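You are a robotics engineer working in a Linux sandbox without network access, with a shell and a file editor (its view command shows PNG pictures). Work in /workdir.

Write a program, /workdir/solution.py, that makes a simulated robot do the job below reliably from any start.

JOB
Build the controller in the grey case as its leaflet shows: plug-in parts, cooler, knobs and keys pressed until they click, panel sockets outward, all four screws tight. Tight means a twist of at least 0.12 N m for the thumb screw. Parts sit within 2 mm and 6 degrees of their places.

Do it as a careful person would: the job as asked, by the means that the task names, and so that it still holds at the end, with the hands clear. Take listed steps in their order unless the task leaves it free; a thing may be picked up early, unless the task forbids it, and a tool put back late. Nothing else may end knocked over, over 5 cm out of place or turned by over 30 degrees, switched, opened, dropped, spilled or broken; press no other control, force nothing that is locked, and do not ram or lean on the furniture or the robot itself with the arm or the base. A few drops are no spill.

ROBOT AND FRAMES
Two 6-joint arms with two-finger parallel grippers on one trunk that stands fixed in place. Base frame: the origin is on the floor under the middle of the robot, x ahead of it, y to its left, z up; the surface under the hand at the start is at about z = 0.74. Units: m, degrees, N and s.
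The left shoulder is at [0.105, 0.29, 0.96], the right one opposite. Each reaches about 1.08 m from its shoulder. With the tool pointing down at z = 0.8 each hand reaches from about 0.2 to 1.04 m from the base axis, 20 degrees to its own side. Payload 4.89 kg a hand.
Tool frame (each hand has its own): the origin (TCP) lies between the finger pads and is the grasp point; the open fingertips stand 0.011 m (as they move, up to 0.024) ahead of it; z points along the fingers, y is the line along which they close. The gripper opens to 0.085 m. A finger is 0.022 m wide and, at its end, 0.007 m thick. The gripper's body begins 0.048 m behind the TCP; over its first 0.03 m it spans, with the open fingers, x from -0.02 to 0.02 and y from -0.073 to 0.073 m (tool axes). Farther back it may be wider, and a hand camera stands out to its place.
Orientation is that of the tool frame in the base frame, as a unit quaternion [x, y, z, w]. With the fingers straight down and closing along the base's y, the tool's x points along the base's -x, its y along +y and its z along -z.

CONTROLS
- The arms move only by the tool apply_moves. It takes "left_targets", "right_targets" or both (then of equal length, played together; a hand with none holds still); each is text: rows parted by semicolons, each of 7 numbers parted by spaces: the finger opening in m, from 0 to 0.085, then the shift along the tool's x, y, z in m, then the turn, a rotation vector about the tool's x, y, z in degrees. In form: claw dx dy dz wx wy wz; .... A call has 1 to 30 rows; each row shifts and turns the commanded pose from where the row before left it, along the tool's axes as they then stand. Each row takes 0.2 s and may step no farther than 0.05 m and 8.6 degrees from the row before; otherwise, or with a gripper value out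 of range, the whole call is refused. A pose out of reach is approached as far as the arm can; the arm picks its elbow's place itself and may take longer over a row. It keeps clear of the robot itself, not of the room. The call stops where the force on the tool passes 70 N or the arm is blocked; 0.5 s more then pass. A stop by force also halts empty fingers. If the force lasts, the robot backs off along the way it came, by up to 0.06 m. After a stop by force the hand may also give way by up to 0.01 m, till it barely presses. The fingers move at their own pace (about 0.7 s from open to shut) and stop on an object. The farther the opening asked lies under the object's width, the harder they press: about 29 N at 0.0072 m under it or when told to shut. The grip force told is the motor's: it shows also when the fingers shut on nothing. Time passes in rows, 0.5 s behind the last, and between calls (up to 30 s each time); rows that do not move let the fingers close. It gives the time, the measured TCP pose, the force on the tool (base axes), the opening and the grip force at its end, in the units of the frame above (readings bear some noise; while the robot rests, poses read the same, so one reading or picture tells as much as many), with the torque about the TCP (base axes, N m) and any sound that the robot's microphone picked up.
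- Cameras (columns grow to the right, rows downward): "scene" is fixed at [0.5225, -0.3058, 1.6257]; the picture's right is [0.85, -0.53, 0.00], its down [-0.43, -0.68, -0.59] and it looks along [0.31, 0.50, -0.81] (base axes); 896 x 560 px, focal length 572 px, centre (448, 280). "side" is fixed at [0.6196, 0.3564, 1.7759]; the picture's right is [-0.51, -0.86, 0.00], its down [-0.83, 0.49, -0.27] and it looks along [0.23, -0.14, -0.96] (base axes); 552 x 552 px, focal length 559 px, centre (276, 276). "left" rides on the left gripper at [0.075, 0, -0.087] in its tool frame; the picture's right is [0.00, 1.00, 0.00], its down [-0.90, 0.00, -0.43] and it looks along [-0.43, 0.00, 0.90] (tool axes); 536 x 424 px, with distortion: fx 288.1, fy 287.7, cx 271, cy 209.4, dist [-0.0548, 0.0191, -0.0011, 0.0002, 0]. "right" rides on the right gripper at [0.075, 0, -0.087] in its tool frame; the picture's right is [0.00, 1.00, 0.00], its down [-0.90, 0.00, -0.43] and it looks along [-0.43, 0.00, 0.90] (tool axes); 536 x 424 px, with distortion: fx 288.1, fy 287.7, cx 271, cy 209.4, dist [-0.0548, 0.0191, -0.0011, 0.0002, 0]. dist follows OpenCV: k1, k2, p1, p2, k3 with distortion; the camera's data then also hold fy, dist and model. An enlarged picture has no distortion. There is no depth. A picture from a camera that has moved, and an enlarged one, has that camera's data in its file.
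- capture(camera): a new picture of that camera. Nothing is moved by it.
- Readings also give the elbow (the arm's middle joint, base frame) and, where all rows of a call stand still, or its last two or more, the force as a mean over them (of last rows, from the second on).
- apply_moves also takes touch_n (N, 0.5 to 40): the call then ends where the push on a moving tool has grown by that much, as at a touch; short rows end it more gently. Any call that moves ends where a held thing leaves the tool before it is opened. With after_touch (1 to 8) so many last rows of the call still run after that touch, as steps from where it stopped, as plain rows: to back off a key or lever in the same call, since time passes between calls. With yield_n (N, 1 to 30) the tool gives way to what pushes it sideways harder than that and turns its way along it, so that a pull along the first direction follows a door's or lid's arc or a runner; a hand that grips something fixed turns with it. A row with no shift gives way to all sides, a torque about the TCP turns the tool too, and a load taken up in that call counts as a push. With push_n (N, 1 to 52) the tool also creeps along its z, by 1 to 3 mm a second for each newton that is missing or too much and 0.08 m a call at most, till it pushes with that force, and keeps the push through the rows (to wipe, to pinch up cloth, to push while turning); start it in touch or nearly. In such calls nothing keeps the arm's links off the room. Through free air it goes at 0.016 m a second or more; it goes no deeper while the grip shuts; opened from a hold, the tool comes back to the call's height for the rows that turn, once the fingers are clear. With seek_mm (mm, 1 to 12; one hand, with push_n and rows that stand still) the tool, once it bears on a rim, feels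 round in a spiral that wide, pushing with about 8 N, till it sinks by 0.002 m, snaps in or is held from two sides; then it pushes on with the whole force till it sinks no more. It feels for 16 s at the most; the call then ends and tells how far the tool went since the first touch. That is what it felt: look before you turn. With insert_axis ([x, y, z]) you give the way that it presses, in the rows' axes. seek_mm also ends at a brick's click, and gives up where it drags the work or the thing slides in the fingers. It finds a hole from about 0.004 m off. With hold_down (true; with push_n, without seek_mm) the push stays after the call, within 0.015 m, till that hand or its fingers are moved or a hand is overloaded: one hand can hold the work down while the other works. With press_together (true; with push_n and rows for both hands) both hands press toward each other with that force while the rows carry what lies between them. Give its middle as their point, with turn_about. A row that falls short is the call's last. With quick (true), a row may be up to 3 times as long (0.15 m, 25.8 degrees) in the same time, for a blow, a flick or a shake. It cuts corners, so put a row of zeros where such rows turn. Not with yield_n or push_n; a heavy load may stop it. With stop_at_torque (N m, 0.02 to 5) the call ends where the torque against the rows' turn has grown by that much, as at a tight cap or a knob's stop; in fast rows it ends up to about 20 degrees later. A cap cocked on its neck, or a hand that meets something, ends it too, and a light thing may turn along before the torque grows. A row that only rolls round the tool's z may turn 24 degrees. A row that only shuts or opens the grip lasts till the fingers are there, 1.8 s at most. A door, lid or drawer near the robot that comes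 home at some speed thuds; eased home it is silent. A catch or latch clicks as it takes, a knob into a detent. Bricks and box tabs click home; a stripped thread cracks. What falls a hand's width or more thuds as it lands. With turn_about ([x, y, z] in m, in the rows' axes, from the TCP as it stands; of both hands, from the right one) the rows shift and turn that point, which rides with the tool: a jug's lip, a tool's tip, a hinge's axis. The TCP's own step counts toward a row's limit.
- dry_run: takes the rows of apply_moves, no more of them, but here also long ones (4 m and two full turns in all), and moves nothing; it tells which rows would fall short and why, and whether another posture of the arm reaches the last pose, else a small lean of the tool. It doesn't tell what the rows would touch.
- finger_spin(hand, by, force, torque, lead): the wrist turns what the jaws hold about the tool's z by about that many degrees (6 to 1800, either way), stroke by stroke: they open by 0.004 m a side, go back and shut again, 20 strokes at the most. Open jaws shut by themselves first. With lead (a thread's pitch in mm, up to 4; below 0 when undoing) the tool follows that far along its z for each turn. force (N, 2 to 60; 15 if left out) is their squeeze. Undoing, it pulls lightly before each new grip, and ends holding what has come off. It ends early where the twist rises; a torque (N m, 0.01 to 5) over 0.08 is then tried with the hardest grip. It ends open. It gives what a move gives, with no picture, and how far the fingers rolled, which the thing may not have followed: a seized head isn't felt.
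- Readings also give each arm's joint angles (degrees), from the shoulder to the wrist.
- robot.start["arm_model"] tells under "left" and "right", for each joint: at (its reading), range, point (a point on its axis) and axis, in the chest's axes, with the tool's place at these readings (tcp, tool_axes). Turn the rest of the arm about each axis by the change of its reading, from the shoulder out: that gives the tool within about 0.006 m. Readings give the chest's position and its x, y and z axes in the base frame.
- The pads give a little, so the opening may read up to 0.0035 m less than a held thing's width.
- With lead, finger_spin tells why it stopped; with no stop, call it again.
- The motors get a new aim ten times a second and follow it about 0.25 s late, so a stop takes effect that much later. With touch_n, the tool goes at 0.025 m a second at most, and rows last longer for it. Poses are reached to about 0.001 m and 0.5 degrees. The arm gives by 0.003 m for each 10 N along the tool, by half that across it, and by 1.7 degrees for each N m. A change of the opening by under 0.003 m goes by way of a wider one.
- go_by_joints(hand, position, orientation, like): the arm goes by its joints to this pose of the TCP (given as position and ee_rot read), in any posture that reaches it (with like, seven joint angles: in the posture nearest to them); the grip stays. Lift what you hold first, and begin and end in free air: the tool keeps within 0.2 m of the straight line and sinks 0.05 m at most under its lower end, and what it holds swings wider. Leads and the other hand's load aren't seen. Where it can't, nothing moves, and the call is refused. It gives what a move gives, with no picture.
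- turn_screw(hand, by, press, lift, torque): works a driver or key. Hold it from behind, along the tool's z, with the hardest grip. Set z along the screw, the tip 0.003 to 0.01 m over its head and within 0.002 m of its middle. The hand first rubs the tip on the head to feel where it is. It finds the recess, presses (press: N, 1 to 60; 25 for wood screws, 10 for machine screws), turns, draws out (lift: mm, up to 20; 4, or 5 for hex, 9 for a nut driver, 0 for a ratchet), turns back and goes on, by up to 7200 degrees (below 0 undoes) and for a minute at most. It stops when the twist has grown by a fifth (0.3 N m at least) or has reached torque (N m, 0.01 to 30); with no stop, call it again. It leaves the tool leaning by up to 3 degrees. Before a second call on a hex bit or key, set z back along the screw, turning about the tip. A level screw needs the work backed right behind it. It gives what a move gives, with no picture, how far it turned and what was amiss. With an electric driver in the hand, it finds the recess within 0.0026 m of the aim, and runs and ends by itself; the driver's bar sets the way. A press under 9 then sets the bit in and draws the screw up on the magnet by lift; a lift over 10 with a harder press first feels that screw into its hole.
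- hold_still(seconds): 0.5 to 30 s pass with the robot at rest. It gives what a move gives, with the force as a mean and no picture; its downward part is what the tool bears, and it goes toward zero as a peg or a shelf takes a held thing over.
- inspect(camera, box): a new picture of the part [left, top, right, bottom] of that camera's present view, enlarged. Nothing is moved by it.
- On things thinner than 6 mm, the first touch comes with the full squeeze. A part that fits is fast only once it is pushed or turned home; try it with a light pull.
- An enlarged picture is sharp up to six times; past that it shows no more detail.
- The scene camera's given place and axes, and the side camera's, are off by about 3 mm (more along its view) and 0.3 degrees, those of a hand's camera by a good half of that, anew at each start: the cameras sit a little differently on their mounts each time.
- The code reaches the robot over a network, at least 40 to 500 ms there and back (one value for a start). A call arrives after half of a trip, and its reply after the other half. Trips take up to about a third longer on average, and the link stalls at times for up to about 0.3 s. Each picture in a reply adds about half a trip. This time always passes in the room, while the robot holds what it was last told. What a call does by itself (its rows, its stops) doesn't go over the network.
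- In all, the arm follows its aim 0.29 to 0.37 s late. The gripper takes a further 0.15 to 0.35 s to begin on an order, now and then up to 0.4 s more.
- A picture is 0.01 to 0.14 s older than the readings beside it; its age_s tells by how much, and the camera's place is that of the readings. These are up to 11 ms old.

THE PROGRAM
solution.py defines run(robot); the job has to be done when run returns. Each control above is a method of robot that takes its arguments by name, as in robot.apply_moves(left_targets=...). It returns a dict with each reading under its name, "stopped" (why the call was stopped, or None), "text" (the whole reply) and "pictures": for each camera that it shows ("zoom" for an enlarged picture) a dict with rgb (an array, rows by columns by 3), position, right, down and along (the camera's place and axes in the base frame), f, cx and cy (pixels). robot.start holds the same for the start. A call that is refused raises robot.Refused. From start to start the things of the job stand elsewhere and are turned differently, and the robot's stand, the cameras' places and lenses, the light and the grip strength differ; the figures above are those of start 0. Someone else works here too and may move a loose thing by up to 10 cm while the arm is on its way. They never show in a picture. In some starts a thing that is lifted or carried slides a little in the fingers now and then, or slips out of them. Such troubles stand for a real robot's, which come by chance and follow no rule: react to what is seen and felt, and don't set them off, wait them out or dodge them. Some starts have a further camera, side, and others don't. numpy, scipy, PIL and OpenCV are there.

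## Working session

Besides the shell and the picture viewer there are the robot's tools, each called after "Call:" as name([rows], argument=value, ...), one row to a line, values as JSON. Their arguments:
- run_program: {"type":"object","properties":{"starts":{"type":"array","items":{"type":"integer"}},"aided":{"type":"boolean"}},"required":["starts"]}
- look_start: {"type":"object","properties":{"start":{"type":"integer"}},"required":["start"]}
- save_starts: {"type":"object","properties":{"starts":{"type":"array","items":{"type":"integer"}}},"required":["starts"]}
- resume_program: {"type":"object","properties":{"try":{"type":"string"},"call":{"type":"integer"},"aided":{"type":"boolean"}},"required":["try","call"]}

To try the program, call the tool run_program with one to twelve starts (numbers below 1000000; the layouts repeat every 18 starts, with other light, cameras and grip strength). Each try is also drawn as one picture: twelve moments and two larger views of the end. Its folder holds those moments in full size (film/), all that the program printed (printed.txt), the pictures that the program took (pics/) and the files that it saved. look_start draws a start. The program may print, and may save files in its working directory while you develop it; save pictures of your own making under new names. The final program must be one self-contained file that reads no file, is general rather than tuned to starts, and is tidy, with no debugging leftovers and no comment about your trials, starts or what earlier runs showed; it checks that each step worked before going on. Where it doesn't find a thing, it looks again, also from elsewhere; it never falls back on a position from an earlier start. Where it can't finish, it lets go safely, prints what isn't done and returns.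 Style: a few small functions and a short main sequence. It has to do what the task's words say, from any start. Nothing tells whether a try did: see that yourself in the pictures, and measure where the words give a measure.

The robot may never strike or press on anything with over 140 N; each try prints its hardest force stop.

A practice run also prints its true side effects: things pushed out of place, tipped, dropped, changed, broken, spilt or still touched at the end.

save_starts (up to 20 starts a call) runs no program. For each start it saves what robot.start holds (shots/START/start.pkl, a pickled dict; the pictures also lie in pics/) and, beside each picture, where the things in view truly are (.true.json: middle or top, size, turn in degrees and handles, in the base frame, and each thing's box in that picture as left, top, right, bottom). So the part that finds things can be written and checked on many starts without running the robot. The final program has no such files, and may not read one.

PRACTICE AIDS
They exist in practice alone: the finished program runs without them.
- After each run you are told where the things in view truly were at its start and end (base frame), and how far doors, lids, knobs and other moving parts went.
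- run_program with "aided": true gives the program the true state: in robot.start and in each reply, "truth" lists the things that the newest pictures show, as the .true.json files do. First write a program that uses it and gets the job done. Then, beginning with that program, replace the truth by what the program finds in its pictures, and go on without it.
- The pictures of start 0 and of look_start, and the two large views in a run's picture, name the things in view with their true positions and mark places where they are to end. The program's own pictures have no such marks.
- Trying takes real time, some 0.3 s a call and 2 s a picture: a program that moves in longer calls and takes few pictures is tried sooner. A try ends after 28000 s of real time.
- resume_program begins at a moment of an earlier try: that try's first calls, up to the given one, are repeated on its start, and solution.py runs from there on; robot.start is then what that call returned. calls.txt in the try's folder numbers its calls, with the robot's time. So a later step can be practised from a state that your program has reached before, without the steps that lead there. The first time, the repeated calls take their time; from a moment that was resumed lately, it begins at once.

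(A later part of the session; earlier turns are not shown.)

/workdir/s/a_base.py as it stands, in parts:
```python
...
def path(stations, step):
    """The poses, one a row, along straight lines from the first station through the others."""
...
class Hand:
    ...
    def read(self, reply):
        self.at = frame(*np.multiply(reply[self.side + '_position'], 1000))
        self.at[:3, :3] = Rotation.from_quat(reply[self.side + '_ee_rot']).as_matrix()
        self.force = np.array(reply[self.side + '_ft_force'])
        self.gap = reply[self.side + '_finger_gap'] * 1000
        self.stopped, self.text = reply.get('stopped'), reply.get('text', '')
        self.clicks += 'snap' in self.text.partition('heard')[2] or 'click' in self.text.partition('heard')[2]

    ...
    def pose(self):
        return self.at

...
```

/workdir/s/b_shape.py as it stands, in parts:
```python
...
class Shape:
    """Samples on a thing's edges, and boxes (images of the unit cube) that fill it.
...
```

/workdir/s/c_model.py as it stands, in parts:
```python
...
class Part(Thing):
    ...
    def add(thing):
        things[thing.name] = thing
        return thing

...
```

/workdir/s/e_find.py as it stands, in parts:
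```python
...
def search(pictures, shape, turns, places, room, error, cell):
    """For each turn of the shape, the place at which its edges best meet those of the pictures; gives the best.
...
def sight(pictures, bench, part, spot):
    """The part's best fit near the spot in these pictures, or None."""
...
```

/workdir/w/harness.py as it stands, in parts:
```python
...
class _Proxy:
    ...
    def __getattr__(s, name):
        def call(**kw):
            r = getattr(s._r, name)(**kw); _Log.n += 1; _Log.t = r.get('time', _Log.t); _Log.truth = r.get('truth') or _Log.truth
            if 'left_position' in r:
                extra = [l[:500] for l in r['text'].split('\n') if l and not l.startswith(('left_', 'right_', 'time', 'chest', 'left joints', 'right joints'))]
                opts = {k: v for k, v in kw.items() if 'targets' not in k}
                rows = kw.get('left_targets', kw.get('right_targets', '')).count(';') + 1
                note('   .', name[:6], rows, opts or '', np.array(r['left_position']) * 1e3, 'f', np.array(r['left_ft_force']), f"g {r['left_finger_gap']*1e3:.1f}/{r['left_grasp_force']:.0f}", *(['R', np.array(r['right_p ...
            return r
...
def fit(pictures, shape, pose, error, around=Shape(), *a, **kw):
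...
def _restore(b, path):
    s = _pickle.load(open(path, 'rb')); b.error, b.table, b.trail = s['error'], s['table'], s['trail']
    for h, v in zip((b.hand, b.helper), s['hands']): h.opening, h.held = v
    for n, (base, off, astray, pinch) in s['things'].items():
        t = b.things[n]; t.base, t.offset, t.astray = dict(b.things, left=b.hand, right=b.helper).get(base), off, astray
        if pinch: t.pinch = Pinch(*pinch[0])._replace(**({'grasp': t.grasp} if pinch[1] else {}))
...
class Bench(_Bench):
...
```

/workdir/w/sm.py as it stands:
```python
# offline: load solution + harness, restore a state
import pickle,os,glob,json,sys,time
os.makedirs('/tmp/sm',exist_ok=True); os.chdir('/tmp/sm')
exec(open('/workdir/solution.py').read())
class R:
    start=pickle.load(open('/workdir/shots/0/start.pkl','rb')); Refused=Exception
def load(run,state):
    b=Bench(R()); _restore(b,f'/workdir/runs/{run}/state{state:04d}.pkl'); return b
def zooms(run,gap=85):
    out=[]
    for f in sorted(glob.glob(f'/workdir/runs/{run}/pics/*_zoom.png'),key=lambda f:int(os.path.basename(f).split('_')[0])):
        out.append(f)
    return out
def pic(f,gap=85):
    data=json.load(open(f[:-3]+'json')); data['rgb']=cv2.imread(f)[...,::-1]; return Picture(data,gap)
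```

View /workdir/w/a.png

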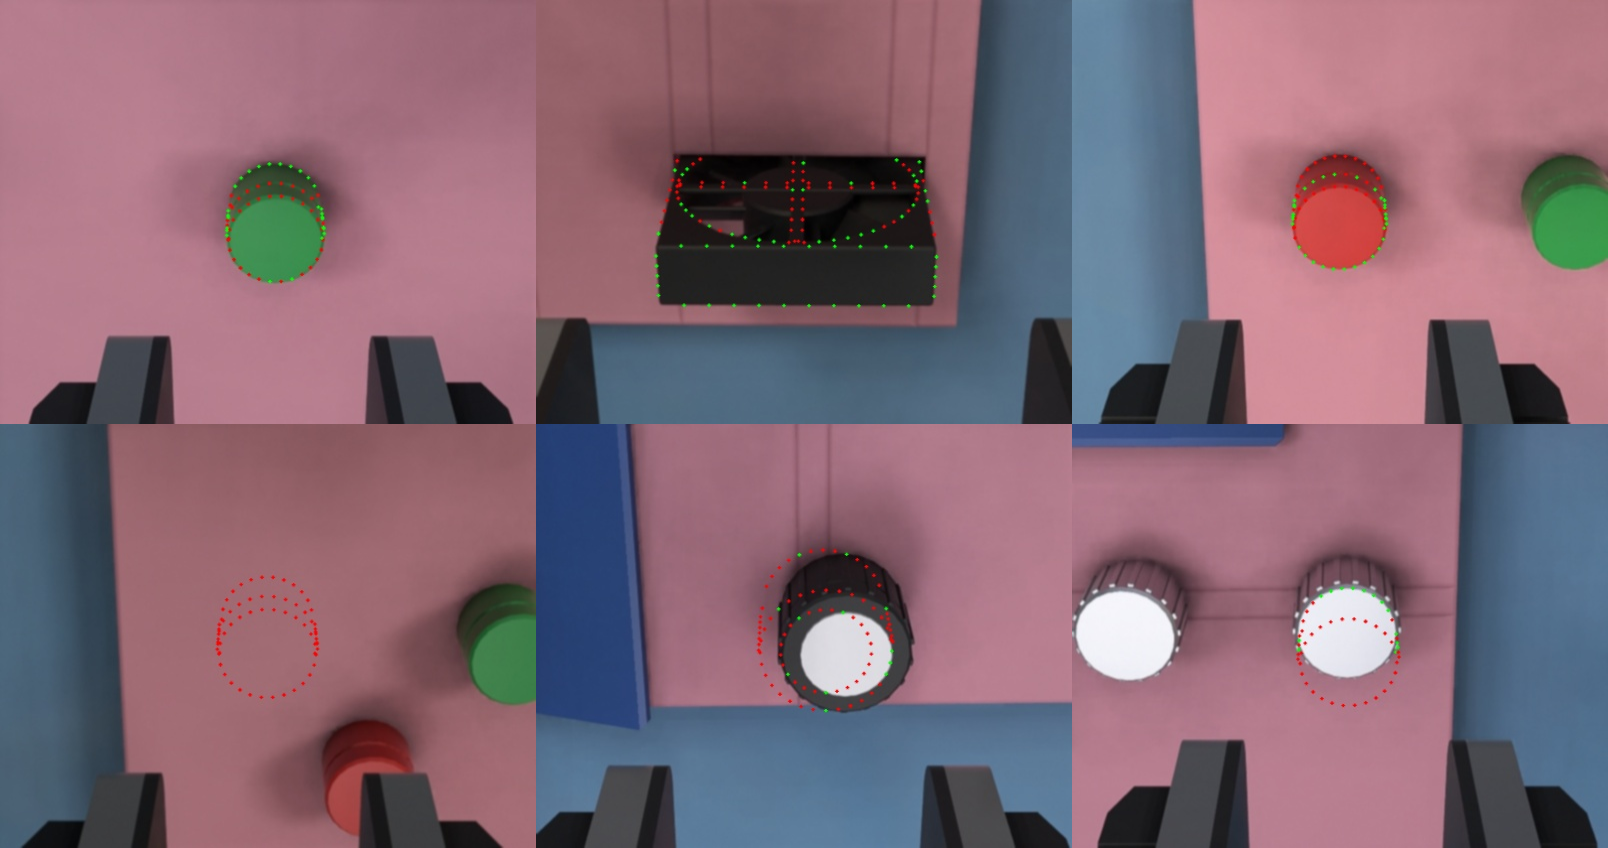

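```bash
cd /workdir && W=175 w/lg 025_start38 1005 1048 | grep -v "\] e \[" | sed "s/stops so far.*//"; python3 - <<'E'
import cv2,numpy as np,glob
fs=[f for f in sorted(glob.glob('/workdir/runs/025_start38/fit10[0-6]*.jpg')) if 1008<int(f.split('fit')[1][:4])<1062]
print([f[-20:] for f in fs])
ims=[cv2.resize(cv2.imread(l),(536,424)) for l in fs[-9:]]
ims+=[ims[0]*0]*(9-len(ims))
cv2.imwrite('/workdir/w/a.png',np.vstack([np.hstack(ims[i:i+3]) for i in (0,3,6)]))
E
```

```text
[1005 1836s] . 1 [925.8 161.7 820.5] f [-0.1 -0.1 0. ] g 8.9/0
[1006 1837s] . 1 [925.9 161.8 818.2] f [0.7 -0.5 -0.6] g 8.9/0
[1007 1838s] . 1 [925.6 160.7 820.3] f [1.2 -0.4 -0.1] g 8.9/0
[1008 1840s] . 2 {'touch_n': 4} [926.6 160.5 796. ] f [-0.4 0.8 -0.6] g 8.9/0
[1009 1842s] . 1 [925.7 161.7 796. ] f [-2.3 0.4 0.9] g 2.4/20
[1009 1842s] grasp [0.83 0.09 -0.72 0.24 0.08 0.04] 2.4
[1010 1842s] fit in_hand [0.65 -0.68 -0. 0. -0. -0. ] 0.82 
[1011 1843s] . 3 [926.7 161. 810. ] f [0.4 0.5 0. ] g 2.4/20
[1011 1843s] == place black panel
[1012 1846s] . 10 [750.1 62.1 860.6] f [0.5 0.6 -1. ] g 2.4/20
[1013 1846s] fit look [-0.36 -0.43 0. 0. 0. 0.19] 0.91 
[1014 1846s] fit in_hand [-0.01 -0.14 0.23 0. 0.12 0. ] 0.76 
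[1015 1847s] . 3 [750.7 63.1 844.7] f [-0.8 0.1 0.1] g 2.4/20
[1016 1848s] . 1 [750.7 63.1 844.9] f [-1.4 0.4 -0.9] g 2.4/20
[1017 1849s] . 1 [750.6 63.2 843.8] f [-0.9 -0.4 -0.9] g 2.4/20
[1018 1850s] . 1 [750.6 63.5 844.9] f [-0.1 -0.3 -0.4] g 2.4/20
[1019 1851s] . 1 [750.2 62.3 843.5] f [-0.4 -0.1 -0.2] g 2.4/19
[1020 1852s] . 1 [750.2 62.5 844.3] f [0.1 1.1 -0.7] g 2.4/19
[1020 1852s] over [-0.38 0.02 -46.07 -0.08 -0.04 -0.21]
[1021 1854s] . 10 {'push_n': 10} [750.2 63.1 827.7] f [0.7 0.4 2.8] g 2.4/20
[1022 1857s] . 10 {'push_n': 10} [750.7 63. 819.1] f [-2.3 3.6 9.3] g 2.4/19
[1023 1860s] . 10 {'push_n': 10} [750.7 63. 819.1] f [-0.6 0.2 9.4] g 2.4/20
[1024 1862s] . 8 {'push_n': 1} [750.1 63.4 819.1] f [0.3 0.4 0. ] g 2.4/19
[1024 1862s] light [0.54 -0.08 -20.87 -0.08 -0.2 -0.21] 0
[1025 1872s] . 10 {'push_n': 12, 'seek_mm': 3} [750.4 63.6 816. ] f [-0.2 -0.1 1. ] g 2.4/20 the left tool went since the first touch: [0.0004, 0.0003, -0.003] stopped in row 
[1025 1872s] seek [0.75 0.22 -17.77 1.13 1.5 0.52] 0
[1025 1872s] TROUBLE the black panel does not go into its place
[1026 1873s] . 2 [750.4 63.6 816.2] f [-1.6 0.4 1.6] g 2.4/19 R [400.8 -499.8 1050.4] [-0.3 0.3 -0.1]
[1027 1874s] . 3 [750. 63.1 874.1] f [-0.7 0.2 -0.5] g 2.4/20
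[1027 1874s] == place black panel
[1028 1875s] . 2 [749.8 63. 859.3] f [-0.2 -0.2 -0.3] g 2.4/19
[1029 1875s] fit look [0.08 1.15 0. 0. 0. -0.33] 0.96 
[1030 1875s] fit in_hand [-0.12 0.05 2.04 0. -0.56 -0. ] 0.56 
[1031 1877s] . 3 [751.6 63.5 846.7] f [-0.3 -0.3 0.3] g 2.4/19
[1032 1878s] . 1 [751.6 63.3 846.8] f [0.1 -1.2 -0.5] g 2.4/20
[1033 1879s] . 1 [751.5 63.4 844.5] f [-1. -0.2 0. ] g 2.4/19
[1034 1880s] . 1 [751. 62.3 846.6] f [0.1 -1.1 -0.2] g 2.4/20
[1034 1880s] over [0.25 -0.28 -46.33 0. -0.03 0.02]
[1035 1882s] . 10 {'push_n': 10} [751.4 63.1 818.6] f [-3. 2.5 8.7] g 2.4/20
[1036 1885s] . 10 {'push_n': 10} [751.6 63.1 818.6] f [-1.8 0.6 8.1] g 2.4/20
[1037 1887s] . 8 {'push_n': 1} [751.5 63. 818.8] f [-0.3 -0.3 0.5] g 2.4/20
[1037 1887s] light [0.7 0.22 -18.53 0. -0.19 0.02] 0
[1038 1894s] . 10 {'push_n': 12, 'seek_mm': 3} [752.6 60.5 796.1] f [0. 0. 0.7] g 2.4/19 the left tool went since the first touch: [0.0012, -0.0025, -0.0223] stopped in row 10
[1038 1894s] seek [-2. 1.33 4.15 -0.15 8.24 -1.11] 0
[1039 1896s] . 1 [752.6 60.5 796. ] f [-0.4 -0.3 0. ] g 10.8/0
[1040 1897s] . 3 [751.6 62.1 823.5] f [0.1 0.1 0.4] g 10.8/0
[1041 1898s] . 1 [751.6 62. 823.4] f [-0.3 0.6 0.4] g 0.0/20
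[1042 1901s] . 10 {'push_n': 8} [751.7 62. 810.9] f [-1. 0.1 9.1] g 0.0/15
[1043 1904s] . 10 {'push_n': 8} [751.7 62.1 811. ] f [-0.1 -0.4 7.4] g 0.0/15
[1044 1906s] . 8 {'push_n': 1} [751.2 62.1 811.4] f [0.3 0.1 0.3] g 0.0/20
[1044 1906s] top [-0.07 0.69 -0.13 0.08 0.08 0.19]
[1045 1907s] . 3 [750.7 62.1 861.5] f [0.3 1. 0.9] g 0.0/20
[1045 1907s] == build_in blue panel
[1046 1910s] . 10 [790.1 124.4 1127.4] f [0.1 -0.2 -0.3] g 85.3/0
[1047 1911s] . 2 [790.1 124.3 1127.3] f [-0.4 0.4 -0.5] g 85.3/0
['/fit1010_in_hand.jpg', 't38/fit1013_look.jpg', '/fit1014_in_hand.jpg', 't38/fit1029_look.jpg', '/fit1030_in_hand.jpg', 't38/fit1053_look.jpg', 't38/fit1054_look.jpg', '/fit1059_in_hand.jpg']
```

View /workdir/w/a.png

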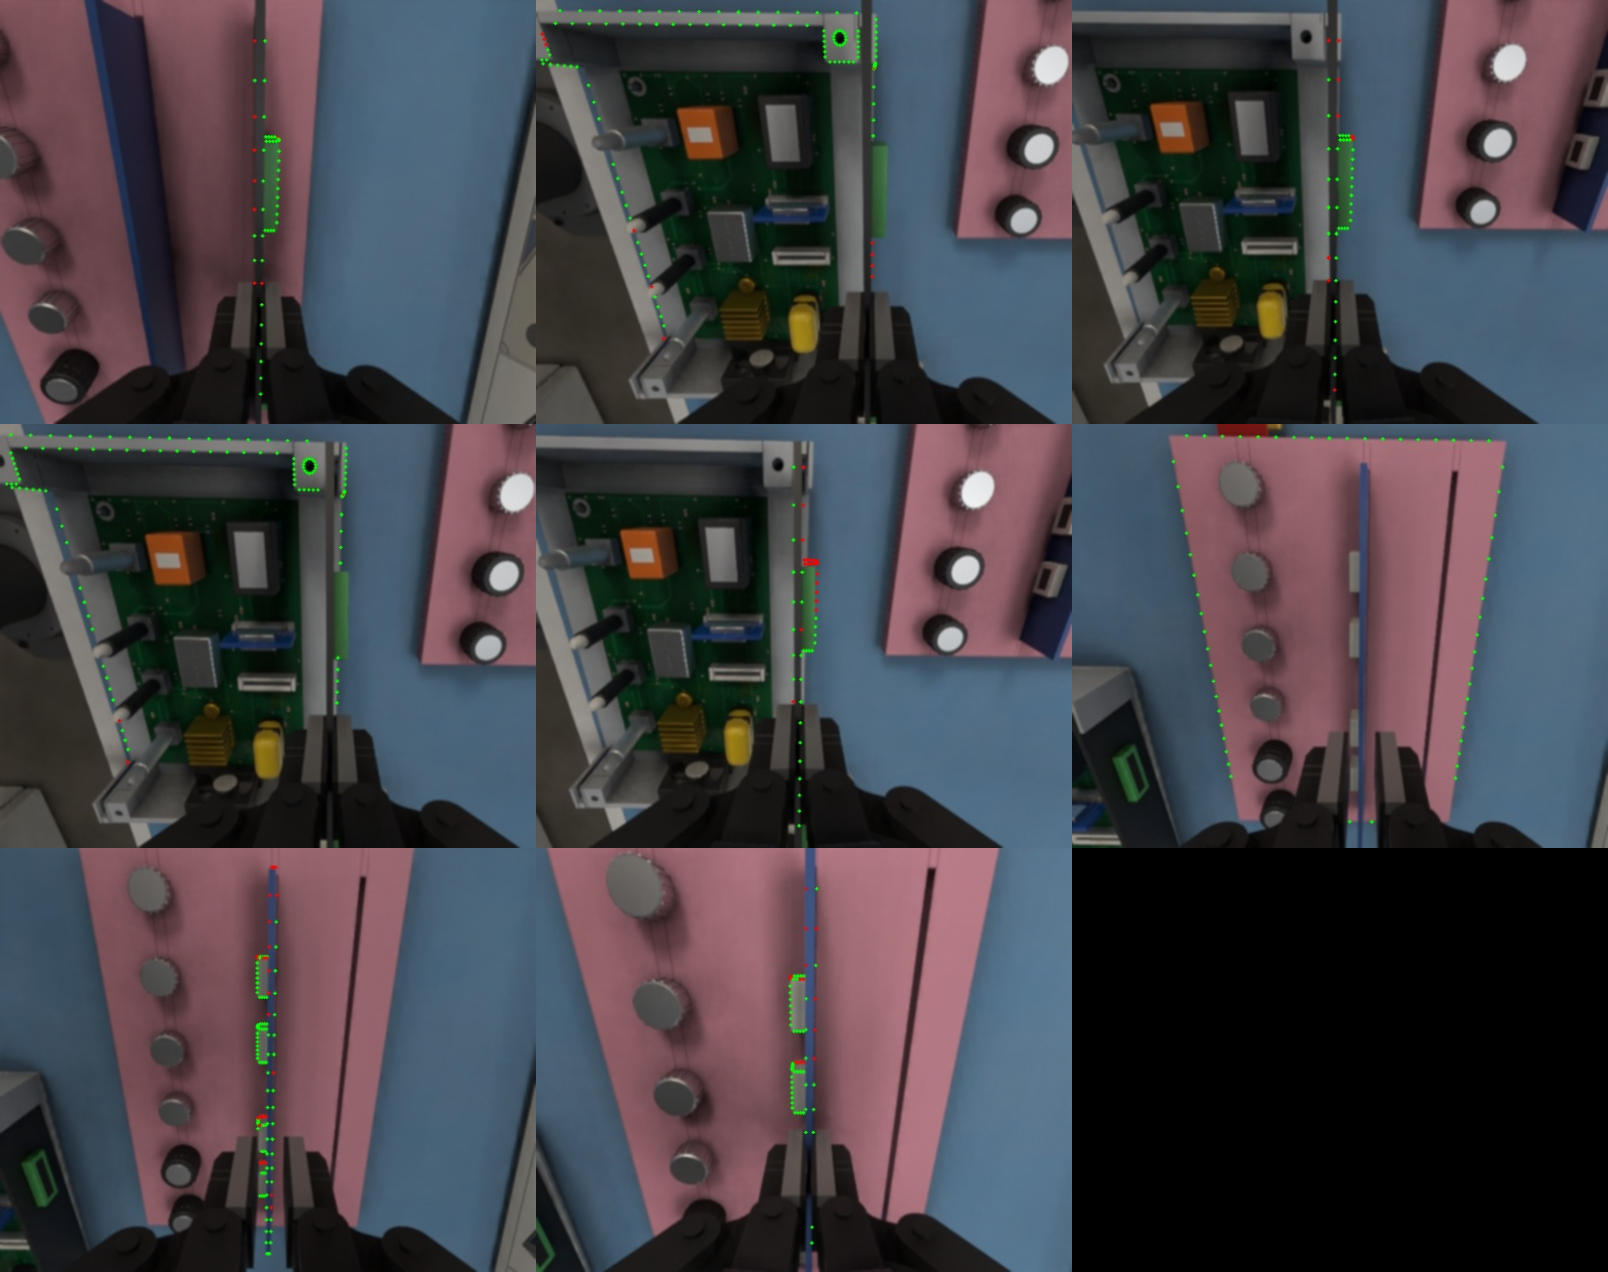

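```bash
cd /workdir && head -12 runs/025_start37/calls.txt | cut -c1-150; cat > w/ev_ds.py <<'E'
# events: every SIGHT of a run with its pictures, state and the logged truth
import re
def events(d):
    calls=[l for l in open(d+'/calls.txt') if re.match(r'\s*\d+',l)]
    ins=[int(re.match(r'\s*(\d+)',l).group(1)) for l in calls if 'inspect' in l]
    Z=sorted(glob.glob(d+'/pics/*_zoom.png'),key=lambda f:int(os.path.basename(f).split('_')[0]))
    assert len(Z)==len(ins),(len(Z),len(ins))
    states=sorted(glob.glob(d+'/state*.pkl')); out=[]
    for l in open(d+'/log.txt'):
        m=re.match(r'\[(\d+) \d+s\] SIGHT (.*?) (None|\()(.*)',l)
        if not m: continue
        n=int(m.group(1)); k=[i for i,c in enumerate(ins) if c<=n][-5:]
        st=[s for s in states if int(s[-8:-4])<n][-1]
        out.append(dict(d=d,n=n,part=m.group(2),pics=[Z[i] for i in k],state=st,line=re.sub(r'np.float64|array| +(?= )','',l.strip())))
    return out
def aim(P):
    A=sum(np.eye(3)-np.outer(p.pose[:3,2],p.pose[:3,2]) for p in P); b=sum((np.eye(3)-np.outer(p.pose[:3,2],p.pose[:3,2]))@p.pose[:3,3] for p in P)
    return np.linalg.solve(A,b)
def setup(e):
    b=Bench(R()); _restore(b,e['state']); P=[pic(f) for f in e['pics']]; part=b.things[e['part']]
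    return b,P,part,aim(P)[:2]
E
cat > /tmp/a.py <<'E'
exec(open('/workdir/w/sm.py').read()); exec(open('/workdir/w/ev_ds.py').read())
E=[e for s in (37,38,39) for e in events(f'/workdir/w/keep/025/{s}')]
print(len(E)); seen=set()
for j,e in enumerate(E):
    m=re.search(r'SIGHT .*? \(([\d.]+),',e['line'])
    if not m or float(m.group(1))<.45: continue
    key=(e['d'],e['part'],round(float(m.group(1))*8))
    if key in seen and 'panel' not in e['part']: continue
    seen.add(key)
    if j%2!=int(sys.argv[1]): continue
    b,P,part,spot=setup(e)
    if part.base is b.helper: continue
    f=sight(P,b,part,spot)
    if not f: print(e['line'],'-> None'); continue
    full=fit(P,part.shape,f.pose,b.error,Shape(),np.zeros(6),spans=(4,))
    print(e['d'][-2:],e['n'],e['part'],f'{f.share:.2f} {f.count} exposed {f.count/full.count:.2f}',e['line'].split(') (')[-1],flush=True)
E
(python3 /tmp/a.py 0 > /tmp/o0 2>&1 &) ; timeout 570 python3 /tmp/a.py 1 > /tmp/o1 2>&1; cat /tmp/o0 /tmp/o1 | sort -k1,1n -k2,2n | cut -c1-110
```

```text
1 3.2 s apply_moves
2 5.9 s apply_moves
3 6.1 s inspect
4 9.0 s apply_moves
5 9.2 s inspect
6 12.3 s apply_moves
7 12.5 s inspect
8 22.4 s apply_moves
9 22.6 s inspect
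10 26.4 s apply_moves
11 26.6 s inspect
12 30.6 s apply_moves
[1100 2837s] SIGHT right knob (0.53, 120, ([617.99, 26.17, 783.56]), 40) ('thumb screw', (12.3), 0) -> None
37 75 board 0.94 2366 exposed 1.00 'main board', (2.8), 0)
37 229 relay 0.88 411 exposed 1.00 'plug-in relay', (1.7), 0)
37 499 blue panel 0.47 840 exposed 0.47 'controller case', (59.4), 0)
37 526 cover 0.97 1539 exposed 0.96 'controller cover', (1.2), 0)
37 653 screw 1 0.82 250 exposed 0.94 'thumb screw', (1.4), 0)
37 692 screw 1 0.50 263 exposed 0.73 'thumb screw', (5.7), 0)
37 703 screw 1 0.66 363 exposed 1.00 'thumb screw', (1.3), 90)
37 726 screw 1 0.68 360 exposed 1.00 'thumb screw', (1.3), 90)
37 1259 screw 2 0.79 253 exposed 0.94 'thumb screw', (0.6), 0)
37 1330 screw 3 0.72 365 exposed 0.99 'input panel', (79.2), 109)
37 1360 screw 3 0.63 363 exposed 1.00 'thumb screw', (135.1), 0)
37 1416 screw 3 0.82 251 exposed 0.95 'input panel', (56.6), 109)
37 1544 right knob 0.83 427 exposed 1.00 'input panel', (90.9), 109)
37 1602 right knob 0.69 289 exposed 0.76 'output panel', (26.1), 0)
37 1623 right knob 0.67 290 exposed 0.77 'output panel', (26.2), 0)
37 1853 green key 0.81 336 exposed 1.00 'key cap', (0.9), 0)
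37 1905 green key 0.86 364 exposed 1.00 'key cap', (1.1), 90)
38 110 battery 0.84 444 exposed 0.97 'backup battery', (1.5), 90)
38 150 battery 0.80 384 exposed 1.00 'backup battery', (1.2), 0)
38 291 red card 0.80 556 exposed 0.95 'input card', (1.4), 90)
38 359 red card 0.85 596 exposed 1.00 'input card', (0.8), 90)
38 729 fan 0.65 579 exposed 0.74 'case fan', (1.1), 0)
38 824 cooler 0.82 1341 exposed 0.96 'processor cooler', (1.1), 0)
38 951 cooler 0.81 1492 exposed 1.00 'processor cooler', (0.6), 0)
38 1074 blue panel 0.63 314 exposed 0.61 'controller case', (53.3), 0)
38 1091 blue panel 0.85 255 exposed 0.54 'thumb screw', (90.0), 0)
38 1105 blue panel 0.63 392 exposed 0.92 'input panel', (89.5), 90)
38 1122 blue panel 0.69 283 exposed 0.63 'thumb screw', (97.7), 0)
38 1149 cover 0.97 1547 exposed 0.97 'controller cover', (1.5), 0)
38 1270 screw 2 0.62 261 exposed 0.77 'thumb screw', (1.4), 90)
38 1326 screw 2 0.44 280 exposed 0.78 'input card', (101.4), 90)
38 1419 screw 2 0.68 321 exposed 0.98 'thumb screw', (1.4), 90)
38 1960 red key 0.82 331 exposed 1.00 'key cap', (1.2), 0)
38 2012 red key 0.80 332 exposed 1.00 'key cap', (1.1), 0)
39 82 board 0.93 2256 exposed 1.00 'main board', (3.9), 17)
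39 234 relay 0.49 277 exposed 0.67 'radio card', (38.8), 0)
39 245 relay 0.92 398 exposed 0.97 'plug-in relay', (1.1), 0)
39 479 blue panel 0.51 1031 exposed 0.83 'main board', (72.2), 0)
39 496 blue panel 0.71 317 exposed 0.75 'thumb screw', (89.0), 0)
39 507 blue panel 0.52 1081 exposed 0.74 'output panel', (6.7), 1)
39 521 blue panel 0.81 403 exposed 0.86 'input panel', (3.8), 90)
39 535 blue panel 0.86 392 exposed 0.88 'input panel', (1.4), 90)
39 616 cover 0.99 1556 exposed 0.97 'controller cover', (1.0), 0)
39 642 cover 0.81 113 exposed 1.00 'main board', (9.2), 0)
39 675 cover 0.65 116 exposed 1.00 'main board', (23.8), 0)
39 728 cover 0.46 1264 exposed 0.80 'main board', (16.8), 0)
39 823 screw 1 0.62 122 exposed 0.34 'power brick', (51.3), 0)
39 865 screw 1 0.71 364 exposed 1.00 'thumb screw', (1.0), 90)
39 1128 right knob 0.84 358 exposed 0.84 'output panel', (58.0), 0)
39 1198 red key 0.82 328 exposed 0.99 'key cap', (1.1), 0)
39 1276 green key 0.83 330 exposed 0.99 'key cap', (1.3), 0)
139
139
```

```bash
cd /workdir && cat > /tmp/a.py <<'E'
exec(open('/workdir/w/sm.py').read())
ims=[]
for s in range(18):
    st=pickle.load(open(f'/workdir/shots/{s}/start.pkl','rb')); d=st['pictures'].get('side') or st['pictures']['scene']
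    X,Y=np.meshgrid(np.arange(480,680,2.),np.arange(-100,500,2.)); Pt=np.stack([X,Y,X*0+740],-1)-np.array(d['position'])*1e3
    z=Pt@np.array(d['along']); u=Pt@np.array(d['right'])/z*d['f']+d['cx']; v=Pt@np.array(d['down'])/z*d['f']+d['cy']
    im=cv2.remap(np.ascontiguousarray(d['rgb'][...,::-1]),u.astype('f4'),v.astype('f4'),cv2.INTER_LINEAR)
    im[::6,50]=(0,0,255); cv2.putText(im,str(s),(2,14),0,.5,(0,255,255),1); ims.append(im)
cv2.imwrite('/workdir/w/a.png',np.vstack([np.hstack(ims[:9]),np.hstack(ims[9:])]))
E
python3 /tmp/a.py
```

```text
(no output)
```

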